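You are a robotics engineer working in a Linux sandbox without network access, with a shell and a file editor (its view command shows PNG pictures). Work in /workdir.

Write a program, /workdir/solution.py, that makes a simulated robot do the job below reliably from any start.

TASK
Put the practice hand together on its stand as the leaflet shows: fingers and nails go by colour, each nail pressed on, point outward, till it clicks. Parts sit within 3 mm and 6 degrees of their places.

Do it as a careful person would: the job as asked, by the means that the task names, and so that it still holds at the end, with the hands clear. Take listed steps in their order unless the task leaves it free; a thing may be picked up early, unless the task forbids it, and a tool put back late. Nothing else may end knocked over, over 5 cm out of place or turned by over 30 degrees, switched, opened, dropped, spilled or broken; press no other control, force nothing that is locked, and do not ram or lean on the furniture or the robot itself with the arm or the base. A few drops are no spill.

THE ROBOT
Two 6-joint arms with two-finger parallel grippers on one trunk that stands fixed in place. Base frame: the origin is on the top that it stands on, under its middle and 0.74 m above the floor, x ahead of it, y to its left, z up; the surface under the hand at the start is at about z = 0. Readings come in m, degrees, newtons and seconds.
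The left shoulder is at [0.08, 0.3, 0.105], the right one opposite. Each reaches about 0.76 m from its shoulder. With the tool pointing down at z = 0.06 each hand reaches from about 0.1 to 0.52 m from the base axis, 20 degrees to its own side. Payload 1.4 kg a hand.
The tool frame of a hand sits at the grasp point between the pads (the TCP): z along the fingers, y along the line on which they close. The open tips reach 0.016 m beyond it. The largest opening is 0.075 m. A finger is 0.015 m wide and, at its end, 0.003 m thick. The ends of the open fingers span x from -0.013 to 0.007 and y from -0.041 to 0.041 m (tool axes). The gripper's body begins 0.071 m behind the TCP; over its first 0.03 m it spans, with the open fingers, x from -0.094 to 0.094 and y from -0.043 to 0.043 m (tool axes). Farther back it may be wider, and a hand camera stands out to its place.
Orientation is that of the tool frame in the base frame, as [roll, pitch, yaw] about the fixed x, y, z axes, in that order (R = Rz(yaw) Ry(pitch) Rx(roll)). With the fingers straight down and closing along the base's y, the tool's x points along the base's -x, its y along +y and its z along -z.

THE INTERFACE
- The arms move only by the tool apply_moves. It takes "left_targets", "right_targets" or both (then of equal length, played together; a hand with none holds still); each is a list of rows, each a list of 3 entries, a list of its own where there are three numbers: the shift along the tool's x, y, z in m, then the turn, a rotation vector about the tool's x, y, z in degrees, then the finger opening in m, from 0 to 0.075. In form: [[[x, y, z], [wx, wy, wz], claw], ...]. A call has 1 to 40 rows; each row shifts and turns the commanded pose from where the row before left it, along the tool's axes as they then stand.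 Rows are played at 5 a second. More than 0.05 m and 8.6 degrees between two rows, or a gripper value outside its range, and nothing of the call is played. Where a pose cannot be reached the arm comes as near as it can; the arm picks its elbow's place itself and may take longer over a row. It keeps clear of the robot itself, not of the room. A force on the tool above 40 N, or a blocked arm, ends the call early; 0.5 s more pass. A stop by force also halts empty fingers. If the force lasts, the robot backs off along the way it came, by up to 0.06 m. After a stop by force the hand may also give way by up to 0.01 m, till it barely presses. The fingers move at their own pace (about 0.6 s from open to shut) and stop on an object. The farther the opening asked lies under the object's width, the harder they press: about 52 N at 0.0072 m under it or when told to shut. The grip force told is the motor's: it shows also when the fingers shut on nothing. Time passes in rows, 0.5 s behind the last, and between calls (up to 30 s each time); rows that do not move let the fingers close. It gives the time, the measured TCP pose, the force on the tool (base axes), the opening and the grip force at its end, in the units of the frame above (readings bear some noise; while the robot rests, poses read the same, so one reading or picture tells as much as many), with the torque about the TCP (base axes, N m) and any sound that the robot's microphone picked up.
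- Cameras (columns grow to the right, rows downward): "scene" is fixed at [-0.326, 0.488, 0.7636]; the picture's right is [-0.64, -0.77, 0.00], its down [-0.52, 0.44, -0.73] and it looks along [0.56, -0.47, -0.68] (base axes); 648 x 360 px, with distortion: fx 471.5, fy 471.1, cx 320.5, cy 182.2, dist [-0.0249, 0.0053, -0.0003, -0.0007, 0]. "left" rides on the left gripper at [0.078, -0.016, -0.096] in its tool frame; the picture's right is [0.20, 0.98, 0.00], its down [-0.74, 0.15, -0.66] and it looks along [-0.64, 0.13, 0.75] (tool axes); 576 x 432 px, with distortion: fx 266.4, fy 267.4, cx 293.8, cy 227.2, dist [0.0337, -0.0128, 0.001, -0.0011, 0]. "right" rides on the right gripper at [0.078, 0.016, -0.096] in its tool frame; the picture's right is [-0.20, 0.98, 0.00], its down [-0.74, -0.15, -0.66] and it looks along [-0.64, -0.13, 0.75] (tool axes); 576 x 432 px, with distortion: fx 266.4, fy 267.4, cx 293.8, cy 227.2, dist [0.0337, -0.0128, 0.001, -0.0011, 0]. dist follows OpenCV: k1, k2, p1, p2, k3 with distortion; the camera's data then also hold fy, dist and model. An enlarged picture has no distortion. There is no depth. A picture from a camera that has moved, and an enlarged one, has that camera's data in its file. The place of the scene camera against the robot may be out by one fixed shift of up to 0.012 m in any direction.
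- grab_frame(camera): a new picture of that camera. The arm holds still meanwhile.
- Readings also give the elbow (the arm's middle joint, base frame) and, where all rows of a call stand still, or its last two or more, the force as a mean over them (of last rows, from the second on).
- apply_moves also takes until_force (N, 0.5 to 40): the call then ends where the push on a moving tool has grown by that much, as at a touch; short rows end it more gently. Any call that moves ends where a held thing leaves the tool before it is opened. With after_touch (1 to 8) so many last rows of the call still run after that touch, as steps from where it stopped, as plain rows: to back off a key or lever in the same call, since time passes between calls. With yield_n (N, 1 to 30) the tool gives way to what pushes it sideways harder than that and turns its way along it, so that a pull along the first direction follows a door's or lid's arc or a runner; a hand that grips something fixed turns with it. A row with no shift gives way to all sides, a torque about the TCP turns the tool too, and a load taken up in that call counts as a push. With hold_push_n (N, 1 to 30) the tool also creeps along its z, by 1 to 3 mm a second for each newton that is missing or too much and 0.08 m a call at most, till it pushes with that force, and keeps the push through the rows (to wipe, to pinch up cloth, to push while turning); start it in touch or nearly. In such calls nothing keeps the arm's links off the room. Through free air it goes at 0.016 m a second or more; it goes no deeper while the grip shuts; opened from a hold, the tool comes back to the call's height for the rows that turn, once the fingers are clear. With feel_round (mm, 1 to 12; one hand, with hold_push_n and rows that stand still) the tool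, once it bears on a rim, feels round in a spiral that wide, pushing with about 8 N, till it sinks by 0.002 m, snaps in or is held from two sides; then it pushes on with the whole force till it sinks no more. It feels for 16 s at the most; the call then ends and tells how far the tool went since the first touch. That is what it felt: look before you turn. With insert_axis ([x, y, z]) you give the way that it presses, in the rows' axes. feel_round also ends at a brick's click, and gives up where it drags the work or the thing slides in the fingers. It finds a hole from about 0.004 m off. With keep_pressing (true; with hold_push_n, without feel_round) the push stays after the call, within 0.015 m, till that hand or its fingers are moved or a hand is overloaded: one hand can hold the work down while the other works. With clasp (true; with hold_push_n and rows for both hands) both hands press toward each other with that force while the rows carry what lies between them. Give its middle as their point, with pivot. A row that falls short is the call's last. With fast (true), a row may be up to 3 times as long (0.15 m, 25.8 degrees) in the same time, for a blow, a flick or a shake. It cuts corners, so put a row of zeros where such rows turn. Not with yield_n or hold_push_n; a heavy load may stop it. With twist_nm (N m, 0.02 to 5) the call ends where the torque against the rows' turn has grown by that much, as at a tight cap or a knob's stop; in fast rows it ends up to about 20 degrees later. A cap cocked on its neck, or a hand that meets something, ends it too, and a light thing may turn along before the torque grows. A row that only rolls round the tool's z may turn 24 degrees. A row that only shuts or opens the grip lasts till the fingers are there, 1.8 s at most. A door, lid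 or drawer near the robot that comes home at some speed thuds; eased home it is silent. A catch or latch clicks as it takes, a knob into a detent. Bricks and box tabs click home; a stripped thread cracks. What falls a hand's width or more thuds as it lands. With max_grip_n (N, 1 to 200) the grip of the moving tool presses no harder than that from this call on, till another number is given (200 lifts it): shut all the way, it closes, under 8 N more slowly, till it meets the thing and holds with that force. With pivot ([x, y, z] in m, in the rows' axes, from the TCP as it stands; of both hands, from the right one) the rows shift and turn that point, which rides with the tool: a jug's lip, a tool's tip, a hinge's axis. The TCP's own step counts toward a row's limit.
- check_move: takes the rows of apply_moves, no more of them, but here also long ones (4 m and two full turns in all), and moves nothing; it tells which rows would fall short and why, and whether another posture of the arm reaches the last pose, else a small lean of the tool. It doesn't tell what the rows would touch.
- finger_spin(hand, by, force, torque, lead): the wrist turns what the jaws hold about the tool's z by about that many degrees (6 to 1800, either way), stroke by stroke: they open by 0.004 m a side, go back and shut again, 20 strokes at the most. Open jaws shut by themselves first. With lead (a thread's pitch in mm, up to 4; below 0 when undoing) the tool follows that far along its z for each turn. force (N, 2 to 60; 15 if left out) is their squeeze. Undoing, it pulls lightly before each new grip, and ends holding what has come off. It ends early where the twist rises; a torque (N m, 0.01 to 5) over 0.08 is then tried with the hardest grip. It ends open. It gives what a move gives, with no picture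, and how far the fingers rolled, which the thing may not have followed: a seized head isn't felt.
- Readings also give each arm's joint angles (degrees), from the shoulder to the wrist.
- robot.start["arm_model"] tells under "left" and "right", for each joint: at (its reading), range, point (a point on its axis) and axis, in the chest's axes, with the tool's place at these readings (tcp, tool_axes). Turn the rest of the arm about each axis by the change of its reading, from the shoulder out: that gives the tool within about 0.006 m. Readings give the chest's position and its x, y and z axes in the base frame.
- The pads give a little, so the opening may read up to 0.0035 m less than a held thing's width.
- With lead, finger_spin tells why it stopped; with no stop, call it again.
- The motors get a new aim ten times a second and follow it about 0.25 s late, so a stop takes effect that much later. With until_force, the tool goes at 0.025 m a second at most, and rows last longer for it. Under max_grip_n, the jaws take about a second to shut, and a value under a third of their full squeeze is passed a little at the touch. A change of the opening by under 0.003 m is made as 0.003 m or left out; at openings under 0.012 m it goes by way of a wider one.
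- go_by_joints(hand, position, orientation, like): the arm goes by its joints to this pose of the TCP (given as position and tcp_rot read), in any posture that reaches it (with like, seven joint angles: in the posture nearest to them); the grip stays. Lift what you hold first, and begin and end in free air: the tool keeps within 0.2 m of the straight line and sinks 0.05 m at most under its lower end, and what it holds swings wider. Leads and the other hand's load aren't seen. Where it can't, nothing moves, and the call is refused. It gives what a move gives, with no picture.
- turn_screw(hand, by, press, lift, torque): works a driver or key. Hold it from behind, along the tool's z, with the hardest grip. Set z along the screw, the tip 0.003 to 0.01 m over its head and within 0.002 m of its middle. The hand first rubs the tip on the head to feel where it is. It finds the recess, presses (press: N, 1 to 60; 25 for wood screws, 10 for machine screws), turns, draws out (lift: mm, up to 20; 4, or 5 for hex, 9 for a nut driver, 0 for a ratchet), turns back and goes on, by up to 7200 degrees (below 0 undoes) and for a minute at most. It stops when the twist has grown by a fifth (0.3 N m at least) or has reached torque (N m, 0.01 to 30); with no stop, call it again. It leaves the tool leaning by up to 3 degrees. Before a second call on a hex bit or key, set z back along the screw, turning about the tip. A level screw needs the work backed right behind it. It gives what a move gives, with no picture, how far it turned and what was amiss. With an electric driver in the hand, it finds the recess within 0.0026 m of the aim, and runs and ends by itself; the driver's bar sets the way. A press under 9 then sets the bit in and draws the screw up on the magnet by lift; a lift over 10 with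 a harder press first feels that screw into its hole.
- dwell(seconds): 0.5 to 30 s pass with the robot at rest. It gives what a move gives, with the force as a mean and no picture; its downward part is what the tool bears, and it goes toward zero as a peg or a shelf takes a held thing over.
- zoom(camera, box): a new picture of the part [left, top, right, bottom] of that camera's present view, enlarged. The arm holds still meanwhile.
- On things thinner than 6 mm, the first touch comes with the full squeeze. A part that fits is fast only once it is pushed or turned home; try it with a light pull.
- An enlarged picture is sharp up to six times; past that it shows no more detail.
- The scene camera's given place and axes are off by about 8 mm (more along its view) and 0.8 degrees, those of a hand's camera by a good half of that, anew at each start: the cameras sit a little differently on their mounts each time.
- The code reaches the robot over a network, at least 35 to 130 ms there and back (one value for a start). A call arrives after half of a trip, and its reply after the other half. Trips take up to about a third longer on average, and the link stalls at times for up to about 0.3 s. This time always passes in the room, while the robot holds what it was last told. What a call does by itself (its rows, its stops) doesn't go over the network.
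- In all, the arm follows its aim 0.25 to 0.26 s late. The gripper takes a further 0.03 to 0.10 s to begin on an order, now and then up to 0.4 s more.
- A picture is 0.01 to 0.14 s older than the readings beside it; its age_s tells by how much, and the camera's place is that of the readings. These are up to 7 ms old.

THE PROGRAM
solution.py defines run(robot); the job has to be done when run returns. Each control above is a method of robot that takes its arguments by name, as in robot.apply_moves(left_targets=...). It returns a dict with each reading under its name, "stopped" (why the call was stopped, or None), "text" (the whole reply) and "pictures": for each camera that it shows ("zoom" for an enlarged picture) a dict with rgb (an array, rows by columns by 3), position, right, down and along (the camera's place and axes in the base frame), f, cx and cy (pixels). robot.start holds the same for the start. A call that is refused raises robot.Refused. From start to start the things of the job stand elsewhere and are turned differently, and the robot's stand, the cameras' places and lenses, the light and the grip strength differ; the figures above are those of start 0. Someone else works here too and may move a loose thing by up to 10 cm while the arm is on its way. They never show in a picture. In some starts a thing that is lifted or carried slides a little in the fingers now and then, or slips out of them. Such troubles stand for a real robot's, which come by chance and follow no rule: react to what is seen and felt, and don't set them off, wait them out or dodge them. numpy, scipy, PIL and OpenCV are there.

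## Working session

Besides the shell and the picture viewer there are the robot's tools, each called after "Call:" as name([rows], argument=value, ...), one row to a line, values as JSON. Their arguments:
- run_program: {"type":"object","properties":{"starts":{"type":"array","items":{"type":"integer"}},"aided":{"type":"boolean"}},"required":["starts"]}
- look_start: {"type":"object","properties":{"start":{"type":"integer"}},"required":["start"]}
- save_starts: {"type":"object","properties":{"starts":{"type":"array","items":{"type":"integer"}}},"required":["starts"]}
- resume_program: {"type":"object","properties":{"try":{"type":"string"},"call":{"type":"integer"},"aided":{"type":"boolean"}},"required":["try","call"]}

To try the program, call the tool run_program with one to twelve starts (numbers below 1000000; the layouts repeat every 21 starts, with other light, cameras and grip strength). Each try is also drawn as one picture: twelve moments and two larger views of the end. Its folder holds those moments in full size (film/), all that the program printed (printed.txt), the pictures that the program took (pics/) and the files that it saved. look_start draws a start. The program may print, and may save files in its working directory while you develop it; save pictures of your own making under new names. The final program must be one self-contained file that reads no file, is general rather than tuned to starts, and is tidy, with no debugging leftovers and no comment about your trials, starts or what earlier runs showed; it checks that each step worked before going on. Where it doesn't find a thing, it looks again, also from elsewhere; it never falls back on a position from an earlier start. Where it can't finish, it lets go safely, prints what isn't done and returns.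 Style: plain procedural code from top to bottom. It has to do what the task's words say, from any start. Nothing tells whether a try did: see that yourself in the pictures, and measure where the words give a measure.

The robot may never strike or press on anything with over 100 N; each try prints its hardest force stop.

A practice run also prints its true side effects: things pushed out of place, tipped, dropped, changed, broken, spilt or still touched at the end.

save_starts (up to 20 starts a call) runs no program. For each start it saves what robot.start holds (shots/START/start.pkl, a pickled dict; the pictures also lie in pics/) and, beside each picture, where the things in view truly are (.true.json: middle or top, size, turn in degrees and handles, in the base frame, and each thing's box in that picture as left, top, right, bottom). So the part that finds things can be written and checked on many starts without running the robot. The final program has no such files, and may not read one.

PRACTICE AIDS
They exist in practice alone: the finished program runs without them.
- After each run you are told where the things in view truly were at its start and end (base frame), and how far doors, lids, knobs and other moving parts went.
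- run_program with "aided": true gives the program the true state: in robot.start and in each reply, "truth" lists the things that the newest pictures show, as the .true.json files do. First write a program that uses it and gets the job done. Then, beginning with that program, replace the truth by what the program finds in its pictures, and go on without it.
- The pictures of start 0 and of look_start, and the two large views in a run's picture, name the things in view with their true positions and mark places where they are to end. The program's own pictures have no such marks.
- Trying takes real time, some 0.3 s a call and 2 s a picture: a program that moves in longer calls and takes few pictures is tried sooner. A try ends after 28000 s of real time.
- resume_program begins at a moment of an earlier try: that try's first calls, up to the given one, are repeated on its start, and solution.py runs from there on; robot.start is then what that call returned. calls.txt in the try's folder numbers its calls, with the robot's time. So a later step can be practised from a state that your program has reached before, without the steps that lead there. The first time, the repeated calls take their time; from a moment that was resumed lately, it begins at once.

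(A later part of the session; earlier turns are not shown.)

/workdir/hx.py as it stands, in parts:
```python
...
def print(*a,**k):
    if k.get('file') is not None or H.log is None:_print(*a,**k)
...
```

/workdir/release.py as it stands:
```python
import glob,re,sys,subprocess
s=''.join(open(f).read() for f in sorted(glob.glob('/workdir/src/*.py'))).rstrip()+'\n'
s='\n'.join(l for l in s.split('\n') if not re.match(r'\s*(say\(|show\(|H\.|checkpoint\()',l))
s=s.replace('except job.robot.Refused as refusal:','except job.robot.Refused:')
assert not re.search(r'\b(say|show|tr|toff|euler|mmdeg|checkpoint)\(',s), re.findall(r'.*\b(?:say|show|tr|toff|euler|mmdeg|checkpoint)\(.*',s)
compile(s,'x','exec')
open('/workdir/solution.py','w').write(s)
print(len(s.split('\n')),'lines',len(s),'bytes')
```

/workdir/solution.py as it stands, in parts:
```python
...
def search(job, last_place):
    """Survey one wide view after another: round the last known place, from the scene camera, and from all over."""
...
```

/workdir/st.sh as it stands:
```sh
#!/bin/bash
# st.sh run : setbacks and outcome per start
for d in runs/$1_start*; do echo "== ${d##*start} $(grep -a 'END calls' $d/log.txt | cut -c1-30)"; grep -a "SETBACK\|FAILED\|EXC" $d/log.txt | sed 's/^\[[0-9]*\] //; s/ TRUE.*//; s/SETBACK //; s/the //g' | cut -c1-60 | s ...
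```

Call:
run_program(starts=[563,573,574,575,576,577,578,579,580,581,583,584], aided=true)

```text
start 563: the program ran to its end; ended at 1470 s after 1122 calls; force stops 0; side effects: none; picture: runs/074_start563/film.png
truly, at the start (base frame, m): hand stand middle [0.398, -0.196, 0.015], turned 134.0 degrees; practice palm middle [0.243, -0.004, 0.011], turned -39.0 degrees; red ball thumb middle [0.53, -0.506, 0.008], turned 168.0 degrees; yellow ball finger middle [0.313, -0.398, 0.008], turned 168.0 degrees; green ball finger middle [0.484, -0.632, 0.008], turned 143.0 degrees; blue ball finger middle [0.357, -0.492, 0.008], turned 47.0 degrees; purple ball finger middle [0.438, -0.459, 0.008], turned 156.0 degrees; red almond nail middle [0.532, -0.329, 0.02], turned 135.0 degrees; yellow almond nail middle [0.718, -0.337, 0.006], turned 110.0 degrees; green almond nail middle [0.484, -0.392, 0.006], turned 169.0 degrees; blue almond nail middle [0.599, -0.219, 0.006], turned -139.0 degrees; purple almond nail middle [0.564, -0.445, 0.006], turned -130.0 degrees; leaflet middle [0.556, 0.057, 0.133], turned -44.0 degrees; cotton bud pot middle [0.065, 0.631, 0.048], turned -45.0 degrees
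truly, at the end (base frame, m): hand stand middle [0.399, -0.196, 0.015], turned 134.0 degrees; practice palm middle [0.429, -0.166, 0.023], turned 133.0 degrees; red ball thumb middle [0.455, -0.224, 0.02], turned -164.0 degrees; yellow ball finger middle [0.387, -0.255, 0.02], turned 156.0 degrees; green ball finger middle [0.356, -0.24, 0.02], turned 137.0 degrees; blue ball finger middle [0.339, -0.211, 0.02], turned 121.0 degrees; purple ball finger middle [0.337, -0.175, 0.02], turned 100.0 degrees; red almond nail middle [0.461, -0.247, 0.023], turned -168.0 degrees; yellow almond nail middle [0.373, -0.286, 0.022], turned 153.0 degrees; green almond nail middle [0.329, -0.268, 0.023], turned 135.0 degrees; blue almond nail middle [0.309, -0.229, 0.023], turned 120.0 degrees; purple almond nail middle [0.31, -0.18, 0.023], turned 100.0 degrees

start 573: the program ran to its end; ended at 1371 s after 1044 calls; force stops 2, the hardest at 40 N; side effects: none; picture: runs/074_start573/film.png
truly, at the start (base frame, m): hand stand middle [0.498, -0.061, 0.015], turned 1.0 degrees; practice palm middle [0.736, -0.002, 0.011], turned 46.0 degrees; red ball thumb middle [0.15, -0.21, 0.008], turned 40.0 degrees; yellow ball finger middle [0.384, 0.168, 0.008], turned 20.0 degrees; green ball finger middle [0.164, 0.081, 0.008], turned -179.0 degrees; blue ball finger middle [0.36, 0.056, 0.008], turned 3.0 degrees; purple ball finger middle [0.276, 0.128, 0.008], turned 83.0 degrees; red almond nail middle [0.291, -0.043, 0.02], turned 0.0 degrees; yellow almond nail middle [0.086, 0.0, 0.006], turned 163.0 degrees; green almond nail middle [0.316, -0.125, 0.006], turned -169.0 degrees; blue almond nail middle [0.245, -0.043, 0.02], turned 0.0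 degrees; purple almond nail middle [0.277, 0.057, 0.006], turned 119.0 degrees; leaflet middle [0.455, -0.334, 0.133], turned -173.0 degrees; tip holder middle [0.245, -0.047, 0.01], turned 0.0 degrees
truly, at the end (base frame, m): hand stand middle [0.497, -0.061, 0.015], turned 1.0 degrees; practice palm middle [0.499, -0.104, 0.023], turned 1.0 degrees; red ball thumb middle [0.438, -0.085, 0.02], turned 63.0 degrees; yellow ball finger middle [0.46, -0.013, 0.02], turned 22.0 degrees; green ball finger middle [0.49, 0.0, 0.02], turned 8.0 degrees; blue ball finger middle [0.524, -0.006, 0.02], turned -10.0 degrees; purple ball finger middle [0.551, -0.028, 0.02], turned -29.0 degrees; red almond nail middle [0.416, -0.074, 0.023], turned 63.0 degrees; yellow almond nail middle [0.447, 0.019, 0.022], turned 22.0 degrees; green almond nail middle [0.485, 0.038, 0.023], turned 8.0 degrees; blue almond nail middle [0.53, 0.029, 0.022], turned -11.0 degrees; purple almond nail middle [0.564, -0.005, 0.023], turned -29.0 degrees; leaflet middle [0.455, -0.334, 0.133], turned -173.0 degrees

start 574: the program ran to its end; ended at 1445 s after 1150 calls; force stops 0; side effects: none; picture: runs/074_start574/film.png
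truly, at the start (base frame, m): hand stand middle [0.48, -0.054, 0.015], turned -1.0 degrees; practice palm middle [0.72, -0.03, 0.011], turned -162.0 degrees; red ball thumb middle [0.04, 0.078, 0.008], turned 95.0 degrees; yellow ball finger middle [0.289, 0.07, 0.008], turned 0.0 degrees; green ball finger middle [0.142, 0.179, 0.008], turned -53.0 degrees; blue ball finger middle [0.369, 0.141, 0.008], turned 115.0 degrees; purple ball finger middle [0.21, 0.059, 0.008], turned 169.0 degrees; red almond nail middle [0.293, 0.142, 0.006], turned -117.0 degrees; yellow almond nail middle [0.156, 0.01, 0.006], turned 57.0 degrees; green almond nail middle [0.339, 0.041, 0.006], turned -22.0 degrees; blue almond nail middle [0.238, -0.005, 0.006], turned 26.0 degrees; purple almond nail middle [0.174, -0.036, 0.005], turned -72.0 degrees; leaflet middle [0.59, -0.332, 0.133], turned 172.0 degrees; tip holder middle [0.217, -0.074, 0.01], turned -7.0 degrees
truly, at the end (base frame, m): hand stand middle [0.48, -0.054, 0.015], turned -1.0 degrees; practice palm middle [0.481, -0.097, 0.023], turned 0.0 degrees; red ball thumb middle [0.42, -0.076, 0.02], turned 62.0 degrees; yellow ball finger middle [0.444, -0.006, 0.02], turned 23.0 degrees; green ball finger middle [0.477, 0.007, 0.02], turned 3.0 degrees; blue ball finger middle [0.509, 0.0, 0.02], turned -13.0 degrees; purple ball finger middle [0.537, -0.024, 0.02], turned -34.0 degrees; red almond nail middle [0.399, -0.065, 0.022], turned 61.0 degrees; yellow almond nail middle [0.43, 0.025, 0.022], turned 24.0 degrees; green almond nail middle [0.475, 0.046, 0.023], turned 3.0 degrees; blue almond nail middle [0.517, 0.034, 0.023], turned -12.0 degrees; purple almond nail middle [0.552, -0.001, 0.022],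 turned -34.0 degrees; leaflet middle [0.59, -0.333, 0.133], turned 172.0 degrees

start 575: the program ran to its end; ended at 1030 s after 789 calls; force stops 0; side effects: none; picture: runs/074_start575/film.png
truly, at the start (base frame, m): hand stand middle [0.348, 0.148, 0.015], turned 83.0 degrees; practice palm middle [0.224, 0.454, 0.011], turned 153.0 degrees; red ball thumb middle [0.23, -0.118, 0.008], turned 44.0 degrees; yellow ball finger middle [0.251, -0.046, 0.008], turned -72.0 degrees; green ball finger middle [0.144, -0.245, 0.008], turned 21.0 degrees; blue ball finger middle [0.081, -0.02, 0.008], turned 10.0 degrees; purple ball finger middle [0.173, -0.039, 0.008], turned -173.0 degrees; red almond nail middle [0.381, -0.062, 0.006], turned -88.0 degrees; yellow almond nail middle [0.454, -0.121, 0.006], turned -83.0 degrees; green almond nail middle [0.343, -0.013, 0.02], turned 90.0 degrees; blue almond nail middle [0.32, -0.158, 0.006], turned -103.0 degrees; purple almond nail middle [0.524, -0.086, 0.006], turned -152.0 degrees; leaflet middle [0.629, 0.271, 0.133], turned -85.0 degrees; tip holder middle [0.347, -0.105, 0.01], turned 90.0 degrees; tall glass middle [0.69, -0.399, 0.075], turned -90.0 degrees
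truly, at the end (base frame, m): hand stand middle [0.348, 0.148, 0.015], turned 83.0 degrees; practice palm middle [0.391, 0.143, 0.023], turned 83.0 degrees; red ball thumb middle [0.363, 0.084, 0.02], turned 146.0 degrees; yellow ball finger middle [0.296, 0.118, 0.02], turned 104.0 degrees; green ball finger middle [0.287, 0.151, 0.02], turned 86.0 degrees; blue ball finger middle [0.299, 0.183, 0.02], turned 70.0 degrees; purple ball finger middle [0.324, 0.206, 0.02], turned 52.0 degrees; red almond nail middle [0.349, 0.064, 0.023], turned 147.0 degrees; yellow almond nail middle [0.263, 0.11, 0.022], turned 105.0 degrees; green almond nail middle [0.249, 0.154, 0.022], turned 85.0 degrees; blue almond nail middle [0.266, 0.195, 0.022], turned 71.0 degrees; purple almond nail middle [0.303, 0.223, 0.023], turned 52.0 degrees

start 576: the program ran to its end; ended at 1290 s after 917 calls; force stops 0; side effects: none; picture: runs/074_start576/film.png
truly, at the start (base frame, m): hand stand middle [0.376, 0.197, 0.015], turned 40.0 degrees; practice palm middle [0.533, 0.365, 0.011], turned -67.0 degrees; red ball thumb middle [0.08, -0.123, 0.008], turned -158.0 degrees; yellow ball finger middle [0.164, 0.122, 0.008], turned 44.0 degrees; green ball finger middle [-0.026, 0.116, 0.008], turned -40.0 degrees; blue ball finger middle [0.189, 0.165, 0.008], turned 42.0 degrees; purple ball finger middle [0.138, 0.042, 0.008], turned 50.0 degrees; red almond nail middle [0.342, 0.009, 0.006], turned 21.0 degrees; yellow almond nail middle [0.081, -0.021, 0.006], turned 156.0 degrees; green almond nail middle [0.217, 0.058, 0.006], turned -174.0 degrees; blue almond nail middle [0.313, -0.044, 0.006], turned 12.0 degrees; purple almond nail middle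 [0.346, -0.078, 0.006], turned 20.0 degrees; art brush middle [0.262, -0.452, 0.125], turned -40.0 degrees; art brush middle [0.259, -0.465, 0.126], turned -37.0 degrees; tall glass middle [0.242, -0.452, 0.075], turned -135.0 degrees; art brush middle [0.244, -0.473, 0.126], turned -85.0 degrees
truly, at the end (base frame, m): hand stand middle [0.376, 0.197, 0.015], turned 40.0 degrees; practice palm middle [0.404, 0.165, 0.023], turned 41.0 degrees; red ball thumb middle [0.345, 0.14, 0.02], turned 104.0 degrees; yellow ball finger middle [0.317, 0.209, 0.02], turned 63.0 degrees; green ball finger middle [0.333, 0.24, 0.02], turned 45.0 degrees; blue ball finger middle [0.362, 0.256, 0.02], turned 28.0 degrees; purple ball finger middle [0.398, 0.257, 0.02], turned 8.0 degrees; red almond nail middle [0.322, 0.134, 0.023], turned 104.0 degrees; yellow almond nail middle [0.286, 0.224, 0.022], turned 62.0 degrees; green almond nail middle [0.305, 0.267, 0.023], turned 45.0 degrees; blue almond nail middle [0.345, 0.287, 0.022], turned 29.0 degrees; purple almond nail middle [0.394, 0.284, 0.023], turned 9.0 degrees; art brush middle [0.262, -0.452, 0.125], turned -40.0 degrees; art brush middle [0.259, -0.465, 0.126], turned -37.0 degrees; art brush middle [0.244, -0.473, 0.126], turned -85.0 degrees; art brush middle [0.232, -0.47, 0.126], turned -117.0 degrees

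start 577: the program ran to its end; ended at 1166 s after 901 calls; force stops 0; side effects: none; picture: runs/074_start577/film.png
truly, at the start (base frame, m): hand stand middle [0.372, 0.131, 0.015], turned -84.0 degrees; practice palm middle [0.337, 0.381, 0.011], turned -68.0 degrees; red ball thumb middle [0.361, -0.351, 0.008], turned 87.0 degrees; yellow ball finger middle [0.219, -0.109, 0.008], turned 92.0 degrees; green ball finger middle [0.029, -0.118, 0.008], turned 86.0 degrees; blue ball finger middle [0.196, -0.04, 0.008], turned 73.0 degrees; purple ball finger middle [0.26, -0.203, 0.008], turned -53.0 degrees; red almond nail middle [0.266, -0.057, 0.006], turned -5.0 degrees; yellow almond nail middle [0.205, -0.319, 0.006], turned 170.0 degrees; green almond nail middle [0.439, -0.093, 0.006], turned 3.0 degrees; blue almond nail middle [0.399, -0.112, 0.006], turned -177.0 degrees; purple almond nail middle [0.343, -0.201, 0.02], turned 90.0 degrees; tip holder middle [0.347, -0.155, 0.01], turned 90.0 degrees; leaflet middle [0.654, 0.165, 0.133], turned -90.0 degrees; tall glass middle [0.69, -0.449, 0.075], turned -90.0 degrees; art brush middle [0.705, -0.435, 0.125], turned 5.0 degrees
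truly, at the end (base frame, m): hand stand middle [0.372, 0.131, 0.015], turned -84.0 degrees; practice palm middle [0.33, 0.126, 0.023], turned -85.0 degrees; red ball thumb middle [0.343, 0.188, 0.02], turned -21.0 degrees; yellow ball finger middle [0.417, 0.173, 0.02], turned -61.0 degrees; green ball finger middle [0.432, 0.142, 0.02], turned -79.0 degrees; blue ball finger middle [0.428, 0.107, 0.02], turned -97.0 degrees; purple ball finger middle [0.409, 0.078, 0.02], turned -117.0 degrees; red almond nail middle [0.352, 0.211, 0.023], turned -22.0 degrees; yellow almond nail middle [0.447, 0.189, 0.023], turned -62.0 degrees; green almond nail middle [0.471, 0.149, 0.023], turned -80.0 degrees; blue almond nail middle [0.463, 0.103, 0.022], turned -96.0 degrees; purple almond nail middle [0.433, 0.066, 0.023], turned -114.0 degrees

start 578: the program ran to its end; ended at 1298 s after 1033 calls; force stops 0; side effects: none; picture: runs/074_start578/film.png
truly, at the start (base frame, m): hand stand middle [0.342, 0.127, 0.015], turned 96.0 degrees; practice palm middle [0.215, 0.363, 0.011], turned -43.0 degrees; red ball thumb middle [0.137, 0.159, 0.008], turned -165.0 degrees; yellow ball finger middle [0.207, -0.107, 0.008], turned -85.0 degrees; green ball finger middle [0.208, -0.314, 0.008], turned 154.0 degrees; blue ball finger middle [0.205, -0.049, 0.008], turned -58.0 degrees; purple ball finger middle [0.252, -0.157, 0.008], turned 103.0 degrees; red almond nail middle [0.428, -0.068, 0.006], turned -52.0 degrees; yellow almond nail middle [0.354, -0.289, 0.006], turned -170.0 degrees; green almond nail middle [0.277, -0.031, 0.006], turned -124.0 degrees; blue almond nail middle [0.295, -0.159, 0.006], turned 162.0 degrees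; purple almond nail middle [0.215, -0.208, 0.006], turned -27.0 degrees; tip holder middle [0.343, -0.16, 0.01], turned 85.0 degrees; leaflet middle [0.656, 0.131, 0.133], turned -92.0 degrees; tall glass middle [0.69, -0.449, 0.075], turned -90.0 degrees; art brush middle [0.705, -0.435, 0.125], turned 5.0 degrees
truly, at the end (base frame, m): hand stand middle [0.342, 0.127, 0.015], turned 96.0 degrees; practice palm middle [0.384, 0.132, 0.023], turned 96.0 degrees; red ball thumb middle [0.37, 0.07, 0.02], turned 157.0 degrees; yellow ball finger middle [0.297, 0.086, 0.02], turned 117.0 degrees; green ball finger middle [0.281, 0.117, 0.02], turned 99.0 degrees; blue ball finger middle [0.285, 0.15, 0.02], turned 82.0 degrees; purple ball finger middle [0.304, 0.178, 0.02], turned 64.0 degrees; red almond nail middle [0.36, 0.048, 0.023], turned 157.0 degrees; yellow almond nail middle [0.267, 0.07, 0.023], turned 117.0 degrees; green almond nail middle [0.242, 0.111, 0.023], turned 98.0 degrees; blue almond nail middle [0.25, 0.155, 0.023], turned 81.0 degrees; purple almond nail middle [0.28, 0.19, 0.023], turned 63.0 degrees

start 579: the program ran to its end; ended at 2368 s after 1706 calls; force stops 0; side effects: none; picture: runs/074_start579/film.png
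truly, at the start (base frame, m): hand stand middle [0.252, -0.058, 0.015], turned -101.0 degrees; practice palm middle [0.297, 0.169, 0.011], turned -118.0 degrees; red ball thumb middle [0.142, -0.277, 0.008], turned -2.0 degrees; yellow ball finger middle [0.232, -0.304, 0.008], turned 82.0 degrees; blue ball finger middle [0.049, -0.148, 0.008], turned -4.0 degrees; purple ball finger middle [0.264, -0.36, 0.008], turned 98.0 degrees; red almond nail middle [0.304, -0.312, 0.006], turned 31.0 degrees; yellow almond nail middle [0.226, -0.429, 0.006], turned 79.0 degrees; green almond nail middle [0.371, -0.229, 0.006], turned 144.0 degrees; blue almond nail middle [0.399, -0.364, 0.005], turned 153.0 degrees; purple almond nail middle [0.375, -0.424, 0.02], turned 101.0 degrees; tip holder middle [0.369, -0.378, 0.01], turned 101.0 degrees; leaflet middle [0.609, -0.062, 0.133], turned -85.0 degrees
truly, at the end (base frame, m): hand stand middle [0.267, -0.059, 0.015], turned -99.0 degrees; practice palm middle [0.225, -0.053, 0.023], turned -98.0 degrees; red ball thumb middle [0.254, 0.004, 0.02], turned -36.0 degrees; yellow ball finger middle [0.321, -0.029, 0.02], turned -77.0 degrees; green ball finger middle [0.329, -0.063, 0.02], turned -94.0 degrees; blue ball finger middle [0.316, -0.095, 0.02], turned -113.0 degrees; purple ball finger middle [0.292, -0.118, 0.02], turned -129.0 degrees; red almond nail middle [0.268, 0.024, 0.022], turned -36.0 degrees; yellow almond nail middle [0.354, -0.022, 0.023], turned -77.0 degrees; green almond nail middle [0.368, -0.065, 0.023], turned -93.0 degrees; blue almond nail middle [0.349, -0.109, 0.023], turned -113.0 degrees; purple almond nail middle [0.313, -0.135, 0.023], turned -130.0 degrees; tip holder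 middle [0.363, -0.38, 0.01], turned 100.0 degrees

start 580: the program ran to its end; ended at 1292 s after 1027 calls; force stops 0; side effects: none; picture: runs/074_start580/film.png
truly, at the start (base frame, m): hand stand middle [0.364, -0.204, 0.015], turned 133.0 degrees; practice palm middle [0.218, 0.024, 0.011], turned 67.0 degrees; red ball thumb middle [0.679, -0.539, 0.008], turned 129.0 degrees; yellow ball finger middle [0.395, -0.441, 0.008], turned 111.0 degrees; green ball finger middle [0.569, -0.578, 0.008], turned -88.0 degrees; blue ball finger middle [0.271, -0.399, 0.008], turned 113.0 degrees; purple ball finger middle [0.464, -0.508, 0.008], turned -136.0 degrees; red almond nail middle [0.469, -0.395, 0.006], turned -51.0 degrees; yellow almond nail middle [0.616, -0.529, 0.006], turned -162.0 degrees; green almond nail middle [0.541, -0.232, 0.006], turned -8.0 degrees; blue almond nail middle [0.494, -0.454, 0.006], turned 35.0 degrees; purple almond nail middle [0.547, -0.431, 0.006], turned 168.0 degrees; leaflet middle [0.484, 0.039, 0.133], turned -46.0 degrees; cotton bud pot middle [0.065, 0.631, 0.048], turned -45.0 degrees
truly, at the end (base frame, m): hand stand middle [0.364, -0.204, 0.015], turned 133.0 degrees; practice palm middle [0.394, -0.174, 0.023], turned 133.0 degrees; red ball thumb middle [0.421, -0.231, 0.02], turned -163.0 degrees; yellow ball finger middle [0.354, -0.263, 0.02], turned 156.0 degrees; green ball finger middle [0.322, -0.248, 0.02], turned 137.0 degrees; blue ball finger middle [0.304, -0.219, 0.02], turned 120.0 degrees; purple ball finger middle [0.302, -0.184, 0.02], turned 100.0 degrees; red almond nail middle [0.428, -0.255, 0.023], turned -165.0 degrees; yellow almond nail middle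 [0.34, -0.294, 0.023], turned 155.0 degrees; green almond nail middle [0.295, -0.276, 0.023], turned 137.0 degrees; blue almond nail middle [0.274, -0.236, 0.023], turned 120.0 degrees; purple almond nail middle [0.275, -0.189, 0.023], turned 100.0 degrees

start 581: the program ran to its end; ended at 1635 s after 1314 calls; force stops 0; side effects: none; picture: runs/074_start581/film.png
truly, at the start (base frame, m): hand stand middle [0.493, -0.023, 0.015], turned 0.0 degrees; practice palm middle [0.749, 0.09, 0.011], turned -125.0 degrees; red ball thumb middle [0.299, 0.193, 0.008], turned -104.0 degrees; yellow ball finger middle [0.285, 0.077, 0.008], turned -11.0 degrees; green ball finger middle [0.098, 0.055, 0.008], turned -92.0 degrees; blue ball finger middle [0.465, 0.18, 0.008], turned 4.0 degrees; purple ball finger middle [0.353, 0.062, 0.008], turned 174.0 degrees; red almond nail middle [0.344, -0.116, 0.006], turned 39.0 degrees; yellow almond nail middle [0.228, -0.128, 0.006], turned 136.0 degrees; green almond nail middle [0.373, -0.039, 0.006], turned 23.0 degrees; blue almond nail middle [0.234, 0.049, 0.006], turned -94.0 degrees; purple almond nail middle [0.168, -0.139, 0.006], turned -123.0 degrees; leaflet middle [0.536, -0.321, 0.133], turned -170.0 degrees; tip holder middle [0.245, -0.047, 0.01], turned 0.0 degrees
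truly, at the end (base frame, m): hand stand middle [0.493, -0.024, 0.015], turned 0.0 degrees; practice palm middle [0.494, -0.066, 0.023], turned 1.0 degrees; red ball thumb middle [0.432, -0.047, 0.02], turned 62.0 degrees; yellow ball finger middle [0.455, 0.024, 0.02], turned 22.0 degrees; green ball finger middle [0.488, 0.037, 0.02], turned 3.0 degrees; blue ball finger middle [0.521, 0.03, 0.02], turned -14.0 degrees; purple ball finger middle [0.548, 0.009, 0.02], turned -33.0 degrees; red almond nail middle [0.411, -0.035, 0.022], turned 62.0 degrees; yellow almond nail middle [0.442, 0.055, 0.022], turned 22.0 degrees; green almond nail middle [0.486, 0.076, 0.023], turned 2.0 degrees; blue almond nail middle [0.529, 0.064, 0.022], turned -13.0 degrees; purple almond nail middle [0.563, 0.032, 0.023], turned -30.0 degrees; leaflet middle [0.536, -0.321, 0.133], turned -170.0 degrees

start 583: the program ran to its end; ended at 1200 s after 1050 calls; force stops 1, the hardest at 45 N; side effects: none; picture: runs/074_start583/film.png
truly, at the start (base frame, m): hand stand middle [0.492, -0.023, 0.015], turned 1.0 degrees; practice palm middle [0.749, -0.074, 0.011], turned -65.0 degrees; red ball thumb middle [0.113, 0.144, 0.008], turned -121.0 degrees; yellow ball finger middle [0.371, 0.189, 0.008], turned 17.0 degrees; green ball finger middle [0.114, 0.04, 0.008], turned 5.0 degrees; blue ball finger middle [0.338, 0.082, 0.008], turned -1.0 degrees; purple ball finger middle [0.208, 0.083, 0.008], turned 113.0 degrees; red almond nail middle [0.322, -0.136, 0.006], turned -23.0 degrees; yellow almond nail middle [0.2, -0.092, 0.006], turned 28.0 degrees; green almond nail middle [0.424, 0.148, 0.006], turned 11.0 degrees; blue almond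 nail middle [0.248, -0.123, 0.006], turned -18.0 degrees; purple almond nail middle [0.223, 0.152, 0.006], turned -30.0 degrees; leaflet middle [0.517, -0.346, 0.133], turned -174.0 degrees; tip holder middle [0.245, -0.047, 0.01], turned 0.0 degrees
truly, at the end (base frame, m): hand stand middle [0.492, -0.023, 0.015], turned 1.0 degrees; practice palm middle [0.494, -0.066, 0.023], turned 2.0 degrees; red ball thumb middle [0.433, -0.048, 0.02], turned 64.0 degrees; yellow ball finger middle [0.452, 0.023, 0.02], turned 26.0 degrees; green ball finger middle [0.484, 0.038, 0.02], turned 7.0 degrees; blue ball finger middle [0.517, 0.032, 0.02], turned -9.0 degrees; purple ball finger middle [0.546, 0.011, 0.02], turned -29.0 degrees; red almond nail middle [0.411, -0.037, 0.022], turned 67.0 degrees; yellow almond nail middle [0.437, 0.054, 0.023], turned 25.0 degrees; green almond nail middle [0.479, 0.077, 0.023], turned 8.0 degrees; blue almond nail middle [0.522, 0.067, 0.022], turned -11.0 degrees; purple almond nail middle [0.559, 0.034, 0.022], turned -29.0 degrees; leaflet middle [0.517, -0.346, 0.133], turned -174.0 degrees

start 584: the program ran to its end; ended at 1289 s after 1033 calls; force stops 0; side effects: none; picture: runs/074_start584/film.png
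truly, at the start (base frame, m): hand stand middle [0.398, -0.196, 0.015], turned 134.0 degrees; practice palm middle [0.243, -0.004, 0.011], turned -39.0 degrees; red ball thumb middle [0.53, -0.506, 0.008], turned 168.0 degrees; yellow ball finger middle [0.313, -0.398, 0.008], turned 168.0 degrees; green ball finger middle [0.484, -0.632, 0.008], turned 143.0 degrees; blue ball finger middle [0.357, -0.492, 0.008], turned 47.0 degrees; purple ball finger middle [0.438, -0.459, 0.008], turned 156.0 degrees; red almond nail middle [0.532, -0.329, 0.02], turned 135.0 degrees; yellow almond nail middle [0.718, -0.337, 0.006], turned 110.0 degrees; green almond nail middle [0.484, -0.392, 0.006], turned 169.0 degrees; blue almond nail middle [0.599, -0.219, 0.006], turned -139.0 degrees; purple almond nail middle [0.564, -0.445, 0.006], turned -130.0 degrees; leaflet middle [0.556, 0.057, 0.133], turned -44.0 degrees; cotton bud pot middle [0.065, 0.631, 0.048], turned -45.0 degrees
truly, at the end (base frame, m): hand stand middle [0.398, -0.196, 0.015], turned 134.0 degrees; practice palm middle [0.429, -0.166, 0.023], turned 133.0 degrees; red ball thumb middle [0.455, -0.224, 0.02], turned -166.0 degrees; yellow ball finger middle [0.387, -0.255, 0.02], turned 154.0 degrees; green ball finger middle [0.356, -0.24, 0.02], turned 136.0 degrees; blue ball finger middle [0.339, -0.211, 0.02], turned 120.0 degrees; purple ball finger middle [0.337, -0.177, 0.02], turned 102.0 degrees; red almond nail middle [0.461, -0.247, 0.023], turned -165.0 degrees; yellow almond nail middle [0.371, -0.286, 0.022], turned 151.0 degrees; green almond nail middle [0.329, -0.268, 0.023], turned 136.0 degrees; blue almond nail middle [0.309, -0.229, 0.023], turned 121.0 degrees; purple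 almond nail middle [0.31, -0.182, 0.023], turned 102.0 degrees
```

```bash
cd /workdir && cp release_7.py solution.py && cat > fin.sh <<'E'
#!/bin/bash
# fin.sh run : final true offsets (mm/yaw/tilt) of palm, fingers, nails in a dev run
for d in runs/$1_start*; do echo -n "${d##*start}: "; grep -a "DONE\|FAILED" $d/log.txt | tail -11 | python3 -c "
import sys,re,numpy as np
o=[];n=0
for l in sys.stdin:
    m=re.search(r'off \[(.*)\] tilt (\d+)',l);n+='DONE' in l
    if not m:continue
    v=np.array(m[1].split(),float);z=v[2]-(1.3 if 'nail' in l else 0)
    o.append((np.linalg.norm([v[0],v[1],z]),abs(v[3]),int(m[2])))
print(n,'done; worst %.1f mm, yaw %d, tilt %d'%tuple(np.max(o,0)))"; done
E
chmod +x fin.sh; ./fin.sh 074; ./st.sh 074 | grep -v "^purple t"; grep -a SWUNG runs/074_*/log.txt | cut -c1-150
```

```text
563: 11 done; worst 2.0 mm, yaw 4, tilt 3
573: 11 done; worst 1.4 mm, yaw 2, tilt 2
574: 11 done; worst 1.7 mm, yaw 2, tilt 3
575: 11 done; worst 2.1 mm, yaw 1, tilt 1
576: 11 done; worst 1.3 mm, yaw 1, tilt 1
577: 11 done; worst 1.4 mm, yaw 3, tilt 3
578: 11 done; worst 1.6 mm, yaw 1, tilt 3
579: 11 done; worst 1.3 mm, yaw 2, tilt 4
580: 11 done; worst 1.3 mm, yaw 2, tilt 1
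581: 11 done; worst 1.8 mm, yaw 3, tilt 1
583: 11 done; worst 1.2 mm, yaw 3, tilt 0
584: 11 done; worst 1.3 mm, yaw 3, tilt 3
== 563 [1470] END calls 1122 cpu 159.
1 something is in way of right hand; 1 green nail slipped out of jaws; 
== 573 [1371] END calls 1044 cpu 161.
2 something is in way of right hand; 2 left arm was held up; 2 left arm stopped short; 1 something is in way of left hand; 
== 574 [1445] END calls 1150 cpu 154.
1 something is in way of right hand; 1 right arm stopped short; 
== 575 [1030] END calls 789 cpu 123.6

== 576 [1290] END calls 917 cpu 195.8
2 left arm finds no free way; 2 green finger slipped out of jaws; 1 green finger is not where it was; 
== 577 [1166] END calls 901 cpu 119.8

== 578 [1298] END calls 1033 cpu 160.
1 jaws missed green nail; 
== 579 [2368] END calls 1706 cpu 347.
4 green finger is not where it was; 4 blue finger is nowhere to be seen; 1 right arm stopped short; 
== 580 [1292] END calls 1027 cpu 148.
3 something is in way of right hand; 1 yellow finger is not where it was; 1 jaws missed purple nail; 
== 581 [1635] END calls 1314 cpu 180.
2 jaws stand on palm; 1 something is in way of right hand; 1 something is in way of left hand; 
== 583 [1200] END calls 1050 cpu 122.
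7 right arm was held up; 1 right arm stopped short; 
== 584 [1289] END calls 1033 cpu 144.

runs/074_start563/log.txt:[1307] SWUNG [-1.7 -0.  -0.7  0.7 -7.7 -0.1] T [ 407. -375.   57.] yaw 164 tilt 18
runs/074_start574/log.txt:[828] SWUNG [ -0.   -0.1  -0.1   0.  -11.6  -1.1] T [398. -66.  23.] yaw 64 tilt 12
```

```bash
cd /workdir && ls && ls runs | tail -30 && cmp solution.py release_7.py && echo same7
```

```text
__pycache__
ba1.py
ba2.py
ba3.py
ba4.py
ba5.py
ba6.py
ba7.py
ba8.py
build.py
cal1.py
cal2.py
cand_8.py
col1.py
core.py
dev.py
e.py
e061.txt
e065.txt
e1.py
e2.py
ed.py
ends.py
ex.py
f1.py
f2.py
fin.sh
g1.py
g2.py
g3.py
g4.py
g5.py
g6.py
g7.py
g8.py
hl1.py
hx.py
k1.py
k2.py
k3.py
k4.py
k5.py
k6.py
kin.py
lab.py
lf1.py
lf2.py
lf3.py
lf4.py
lg.sh
ls2.py
ls_truth.py
m_fing.py
m_nail.py
m_nail2.py
m_palm.py
m_palm2.py
m_stand.py
mock.py
mont.py
n1.py
n2.py
n3.py
n4.py
n5.py
n6.py
n7.py
o1.py
o10.py
o11.py
o12.py
o2.py
o3.py
o4.py
o5.py
o6.py
o7.py
o8.py
o9.py
off.py
p1.py
p2.py
p3.py
p4.py
p5.py
p6.py
p7.py
p8.py
p9.py
pics
pr1.py
pre.sh
q1.py
q10.py
q11.py
q12.py
q13.py
q14.py
q15.py
q16.py
q17.py
q18.py
q19.py
q2.py
q20.py
q21.py
q22.py
q23.py
q24.py
q25.py
q26.py
q27.py
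q28.py
q29.py
q3.py
q30.py
q31.py
q32.py
q33.py
q34.py
q35.py
q36.py
q37.py
q38.py
q39.py
q4.py
q5.py
q6.py
q7.py
q8.py
q9.py
r2.py
r_fing.py
refine.py
release.py
release_1.py
release_2.py
release_3.py
release_4.py
release_5.py
release_6.py
release_7.py
rp1.py
runs
shots
sl.sh
sol_chain.py
sol_dev.py
sol_far.py
sol_keep.py
sol_nails.py
sol_palm.py
sol_pinch.py
sol_rake.py
sol_res.py
sol_roll.py
sol_truth.py
solution.py
src
src_033
src_037
src_040
src_041
src_042
src_049
src_052
src_057
src_059
src_060
src_061
src_064
src_065
src_070
src_old1
src_old2
src_old3
st.sh
start0
sv1.py
t1.py
t10.py
t11.py
t2.py
t3.py
t4.py
t5.py
t6.py
t7.py
t8.py
t9.py
v
070_start572
071_start2117
071_start2138
071_start2159
071_start2180
071_start542
071_start563
072_start2117
072_start2138
072_start2159
072_start2180
072_start542
072_start563
073_start2117
073_start2201
073_start2222
073_start2243
073_start563
074_start563
074_start573
074_start574
074_start575
074_start576
074_start577
074_start578
074_start579
074_start580
074_start581
074_start583
074_start584
same7
```

```bash
cd /workdir && python3 release.py && cmp solution.py cand_8.py && echo same8; wc -l solution.py; grep -v '^ ' runs/074_start579/printed.txt | cut -c1-170 | head -150
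```

```text
2799 lines 139185 bytes
same8
2798 solution.py
```

```bash
cd /workdir && cat release.py ends.py; head -5 e065.txt; python3 -m pyflakes solution.py 2>&1 | head
```

```text
import glob,re,sys,subprocess
s=''.join(open(f).read() for f in sorted(glob.glob('/workdir/src/*.py'))).rstrip()+'\n'
s='\n'.join(l for l in s.split('\n') if not re.match(r'\s*(say\(|show\(|H\.|checkpoint\()',l))
s=s.replace('except job.robot.Refused as refusal:','except job.robot.Refused:')
assert not re.search(r'\b(say|show|tr|toff|euler|mmdeg|checkpoint)\(',s), re.findall(r'.*\b(?:say|show|tr|toff|euler|mmdeg|checkpoint)\(.*',s)
compile(s,'x','exec')
open('/workdir/solution.py','w').write(s)
print(len(s.split('\n')),'lines',len(s),'bytes')
"offsets of true end poses from the seats: rows of x y z yaw for stand, palm, 5 fingers, 5 nails"
import sys,numpy as np,pickle,json,glob
import hx
from hx import *
tj=json.load(open(sorted(glob.glob('/workdir/shots/0/pics/*scene*.true.json')+glob.glob('/workdir/shots/0/*scene*.true.json'))[0]))
tj=tj if isinstance(tj,list) else tj.get('things',tj)
SIZE={o['name']:o['size'] for o in tj}
FL={c:SIZE.get(c+(' ball thumb' if c=='red' else ' ball finger')) for c in COLOURS}
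def P(r):return shift(*r[:3]/1000)@spin(Z,r[3]*DEG)
for line in open(sys.argv[1]).read().strip().split('\n'):
    name,rest=line.split(':');R=np.array([[float(x) for x in p.split()] if p.strip()!='-' else [np.nan]*4 for p in rest.split(',')])
    stand=P(R[0]);palm=P(R[1])@shift(.0072,.0029);out=[];worst=[0,0]
    def off(seat,pose,mid):
        d=(inverse(seat@shift(*mid))@pose@shift(*mid));v=(np.hypot(*d[:2,3])*1000,np.degrees(np.arctan2(d[1,0],d[0,0])))
        if np.isfinite(v[0]):worst[0]=max(worst[0],v[0]);worst[1]=max(worst[1],abs(v[1]))
        return '%.1f/%+.0f'%v
    out.append('P '+off(stand@seat_on_stand(),palm,(0,0,0))+' F')
    F=[]
    for k,c in enumerate(COLOURS):
        h=FL[c][1]/2-.0064;f=P(R[2+k])@shift(0,-h);F.append(f);out.append(off(palm@seat_on_palm(c),f,(0,h,0)))
    out.append('N')
    for k,c in enumerate(COLOURS):out.append(off(F[k]@seat_on_finger(c),P(R[7+k]),(0,0,0)))
    print(name,' '.join(out),'| worst %.1f mm %.0f deg'%tuple(worst),'z',np.nanmin(R[7:,2]),np.nanmax(R[7:,2]))
537: 252 -58 15 -101, 210 -51 23 -102, -, -, -, 298 -98 20 -115, 272 -119 20 -132, -, -, -, -, 292 -137 23 -133
538: 364 -204 15 133, 394 -174 23 132, 420 -232 20 -166, 351 -262 20 152, 320 -247 20 136, 303 -217 20 118, 302 -182 20 98, 426 -256 23 -167, 335 -292 22 153, 293 -275 23 136, 272 -233 22 116, 275 -186 22 99
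539: 493 -24 15 0, 493 -66 23 0, 433 -46 20 62, 456 25 20 22, 489 37 20 3, 522 30 20 -13, 549 8 20 -33, 412 -35 23 61, 443 57 22 21, 487 76 23 4, 530 65 23 -13, 564 31 22 -33
541: 492 -23 15 1, 494 -66 23 0, 433 -47 20 63, 455 25 20 24, 487 38 20 6, 521 30 20 -12, 548 8 20 -31, 411 -36 23 65, 442 56 23 24, 484 77 22 5, 529 65 22 -13, 562 31 23 -34
542: 399 -196 15 134, 429 -166 23 134, 455 -224 20 -164, 388 -256 20 156, 357 -241 20 139, 339 -212 20 120, 337 -176 20 100, 462 -247 22 -164, 374 -287 22 154, 331 -271 22 139, 308 -229 22 120, 310 -181 23 100
python3.13: No module named pyflakes
```

```bash
cd /workdir && cut -c1-190 runs/074_start579/printed.txt | head -220
```

```text
(no output)
```

```bash
cd /workdir && ls runs/074_start579 | head -20; cat lg.sh st.sh; wc -l runs/074_start579/*.txt
```

```text
calls.txt
ck1026.pkl
ck111.pkl
ck1406.pkl
ck1585.pkl
ck1652.pkl
ck1667.pkl
ck1689.pkl
ck1704.pkl
ck184.pkl
ck247.pkl
ck304.pkl
ck412.pkl
ck747.pkl
ck796.pkl
ck936.pkl
f001.jpg
f002.jpg
f003.jpg
f004.jpg
#!/bin/bash
# short view of a log
grep -av "] TRAILS\|] fit\|] snap\|dragging\|CHECKPOINT\|] guesses\|] shut\|leaflet \[" runs/$1/log.txt | cut -c1-${3:-150} | sed 's/seated False clicked False //' | sed -n "${2:-1,200}p"
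#!/bin/bash
# st.sh run : setbacks and outcome per start
for d in runs/$1_start*; do echo "== ${d##*start} $(grep -a 'END calls' $d/log.txt | cut -c1-30)"; grep -a "SETBACK\|FAILED\|EXC" $d/log.txt | sed 's/^\[[0-9]*\] //; s/ TRUE.*//; s/SETBACK //; s/the //g' | cut -c1-60 | sort | uniq -c | sort -rn | awk '{$1=$1; printf "%s; ", $0}'; echo; grep -a "review.*nail" $d/log.txt | grep -a TRUE | awk '{c=$3; t[c]=$NF} END{for(k in t)printf "%s t%s ",k,t[k]; print ""}'; done
  1706 runs/074_start579/calls.txt
  1119 runs/074_start579/log.txt
     0 runs/074_start579/printed.txt
  2825 total
```

```bash
cd /workdir && grep -a "SETBACK\|FAILED\|EXC\|===\|END calls\|STEP\|step" runs/074_start579/log.txt | cut -c1-170 | head -60; echo; grep -a "SETBACK\|FAILED\|EXC\|END calls" runs/074_start583/log.txt | cut -c1-170 | head -30
```

```text
[292] SETBACK the right arm stopped short
[666] SETBACK the blue finger is nowhere to be seen
[751] SETBACK the blue finger is nowhere to be seen
[842] SETBACK the blue finger is nowhere to be seen
[934] SETBACK the blue finger is nowhere to be seen
[1181] step 7 False [ 0.1  0.   5.3 -0.7  0.5 -0.3] TRUE off [ 0.3 -1.6  6.8  0. ] tilt 1
[1186] step 10 False [-0.8 -0.2  5.3 -0.7  0.4 -0.1] TRUE off [-0.3 -0.8  6.8  0. ] tilt 1
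[1190] step 12.5 False [-0.7 -0.4  4.6 -0.5  0.4 -0.1] TRUE off [-0.3 -0.8  6.8 -0. ] tilt 2
[1194] step 15 False [-0.5 -0.   4.4 -0.3  0.2 -0.1] TRUE off [-0.3 -0.8  6.8 -0. ] tilt 3
[1198] step 18 False [-0.2 -0.1  4.4 -0.3  0.1 -0.1] TRUE off [-0.3 -0.8  6.8 -0. ] tilt 4
[1203] step 22 False [-0.   0.1  4.4  0.1  0.1 -0.1] TRUE off [-0.3 -0.8  5.8 -0. ] tilt 5
[1221] step 7 False [-0.2  1.5  4.3 -0.6 -0.  -0.2] TRUE off [ 0.5 -0.2  5.8  0. ] tilt 1
[1225] step 10 False [-0.6  1.5  3.3 -0.7 -0.2 -0.2] TRUE off [ 0.5 -0.2  4.8  0. ] tilt 1
[1230] step 12.5 False [-0.3  1.3  1.5 -0.6 -0.6 -0.2] TRUE off [-0.3 -0.8  2.8  0. ] tilt 1
[1234] step 15 False [-1.   0.9  1.1 -0.5 -0.8 -0.1] TRUE off [-0.3 -0.8  2.8  0. ] tilt 1
[1239] step 18 False [-0.4  0.7  0.8 -0.5 -0.7 -0.1] TRUE off [-0.3 -0.8  2.8  0. ] tilt 1
[1245] step 22 False [-0.7  0.5  0.8  0.  -0.6  0.1] TRUE off [-0.9 -0.   2.8  0. ] tilt 1
[1250] step 26 False [-1.3  0.4  0.9  0.4 -0.2  0.1] TRUE off [-0.3 -0.8  2.8  0. ] tilt 0
[1256] step 30 False [-1.7  0.7  0.9  0.7 -0.3  0.1] TRUE off [-0.4  0.   2.8 -1. ] tilt 0
[1262] step 34 False [-1.3  0.4  0.6  0.6 -0.1  0.1] TRUE off [-0.4  0.   2.8 -1. ] tilt 1
[1377] step 7 False [ 0.3  0.   3.9 -0.7 -0.1  0. ] TRUE off [ 0.  -0.8  6.8  0. ] tilt 0
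[1382] step 10 False [-0.1  0.5  3.6 -0.6 -0.   0. ] TRUE off [ 0.  -0.8  6.8  0. ] tilt 0
[1386] step 12.5 False [-0.4  0.7  3.7 -0.5 -0.   0. ] TRUE off [-0.2 -1.7  6.8 -0. ] tilt 1
[1390] step 15 False [-0.5  0.6  3.3 -0.5 -0.   0.1] TRUE off [-0.2 -1.7  6.8 -0. ] tilt 1
[1394] step 18 False [-0.7  0.8 -1.1 -0.3  0.1  0.1] TRUE off [0.2 0.2 1.8 0. ] tilt 3
[1399] step 22 False [-0.8  1.2 -0.3 -1.8  0.2  0. ] TRUE off [ 0.8  0.2  1.8 -1. ] tilt 3
[1404] step 26 False [-1.1  0.2 -0.9 -3.3  0.2  0.4] TRUE off [-0.4 -0.5  1.8 -1. ] tilt 3
[1409] step 30 True [-1.4  0.9  1.8 -2.9  0.6  0.5] TRUE off [ 0.6 -0.8  1.9 -1. ] tilt 3
[1494] step 7 False [ 1.  -0.7  4.6 -1.2  0.1 -0.1] TRUE off [ 0.1 -2.   6.8 -0. ] tilt 1
[1498] step 10 False [ 1.1 -0.8  4.2 -1.1  0.1 -0. ] TRUE off [ 0.1 -2.   6.8 -0. ] tilt 1
[1502] step 12.5 False [ 1.3 -1.   5.2 -1.2  0.  -0.1] TRUE off [-0.5 -2.   6.8  1. ] tilt 1
[1506] step 15 False [ 2.2 -0.2  4.8 -1.1 -0.3  0. ] TRUE off [ 0.8 -1.7  7.8  2. ] tilt 1
[1510] step 18 False [ 2.9 -0.4  4.4 -1.  -0.4  0. ] TRUE off [-0.2 -1.9  6.8  2. ] tilt 1
[1515] step 22 False [ 4.7 -1.8  4.4 -1.2 -0.6  0.2] TRUE off [ 1.4 -3.5  6.8  3. ] tilt 2
[1519] step 26 False [ 5.7 -1.7  3.9 -0.7 -0.5  0.2] TRUE off [ 2.4 -3.4  6.8  3. ] tilt 1
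[1596] SETBACK the green finger is not where it was
[1623] SETBACK the green finger is not where it was
[1739] SETBACK the green finger is not where it was
[1774] SETBACK the green finger is not where it was
[1977] step 7 False [-0.1  1.   4.9 -0.2 -0.4 -0.1] TRUE off [-0.7 -0.2  5.8  1. ] tilt 1
[1982] step 10 False [ 0.2  1.   3.6 -0.2 -0.1 -0.1] TRUE off [-0.7 -0.2  4.8  1. ] tilt 1
[1986] step 12.5 False [ 0.3  1.   2.7 -0.1 -0.1 -0.1] TRUE off [-0.7 -0.2  3.8  1. ] tilt 1
[1991] step 15 False [-0.1  0.6  0.6  0.2  0.1  0.1] TRUE off [-0.7 -0.2  1.8  1. ] tilt 2
[1996] step 18 True [-0.2  0.6  0.5  1.1  0.4  0.2] TRUE off [-0.  -0.1  1.8 -0. ] tilt 2
[2146] step 7 False [-1.5  1.6  6.5 -0.2 -0.5 -0.1] TRUE off [-0.7  1.3  6.8 -1. ] tilt 0
[2150] step 10 False [-1.7  1.6  6.3 -0.1 -0.6 -0. ] TRUE off [-0.7  1.3  6.8 -1. ] tilt 0
[2154] step 12.5 False [-1.4  1.8  6.1 -0.  -0.7 -0. ] TRUE off [-1.6  1.   6.8 -1. ] tilt 0
[2158] step 15 False [-1.6  1.9  6.1  0.1 -0.6  0. ] TRUE off [-0.7  1.3  6.8 -1. ] tilt 0
[2171] step 7 False [-0.3  2.4  6.6 -0.6 -0.2 -0. ] TRUE off [-1.   2.3  6.8 -0. ] tilt 0
[2175] step 10 False [-0.6  2.3  6.4 -0.2 -0.4  0.1] TRUE off [-1.   2.3  6.8 -0. ] tilt 0
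[2180] step 12.5 False [-1.   1.3  6.1  0.1 -0.5  0.4] TRUE off [-1.   2.3  6.8 -0. ] tilt 1
[2184] step 15 False [-0.8  1.4  6.1  0.2 -0.7  0.5] TRUE off [-0.4  2.3  6.8 -1. ] tilt 1
[2201] step 7 False [ 0.1 -0.4  5.6  0.  -0.3 -0.1] TRUE off [-0.  -0.5  5.8 -0. ] tilt 1
[2205] step 10 False [ 0.2 -0.6  4.   0.2  0.  -0.1] TRUE off [-0.  -0.5  4.8 -0. ] tilt 1
[2210] step 12.5 False [ 0.2 -0.8  3.9  0.3  0.2 -0. ] TRUE off [-0.  -0.5  4.8 -0. ] tilt 1
[2214] step 15 False [ 0.1 -0.5  4.   0.4  0.2 -0. ] TRUE off [-0.  -0.5  4.8 -0. ] tilt 1
[2218] step 18 False [ 0.3 -1.   1.6  0.7  0.6  0. ] TRUE off [-0.  -0.5  2.8 -0. ] tilt 2
[2223] step 22 False [ 0.2 -1.2  1.9  2.2  0.8  0.1] TRUE off [-0.  -0.5  1.8 -0. ] tilt 2
[2228] step 26 True [-0.1 -1.5  1.4  3.1  0.9  0.3] TRUE off [-0.  -0.5  1.8 -0. ] tilt 3
[2286] step 7 False [-1.8  0.8  6.  -0.3 -0.7 -0. ] TRUE off [ 0.5 -0.4  5.8 -1. ] tilt 1

[137] SETBACK the right arm stopped short
[140] SETBACK the right arm was held up
[142] SETBACK the right arm was held up
[144] SETBACK the right arm was held up
[146] SETBACK the right arm was held up
[149] SETBACK the right arm was held up
[151] SETBACK the right arm was held up
[153] SETBACK the right arm was held up
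[1200] END calls 1050 cpu 122.848896599
```

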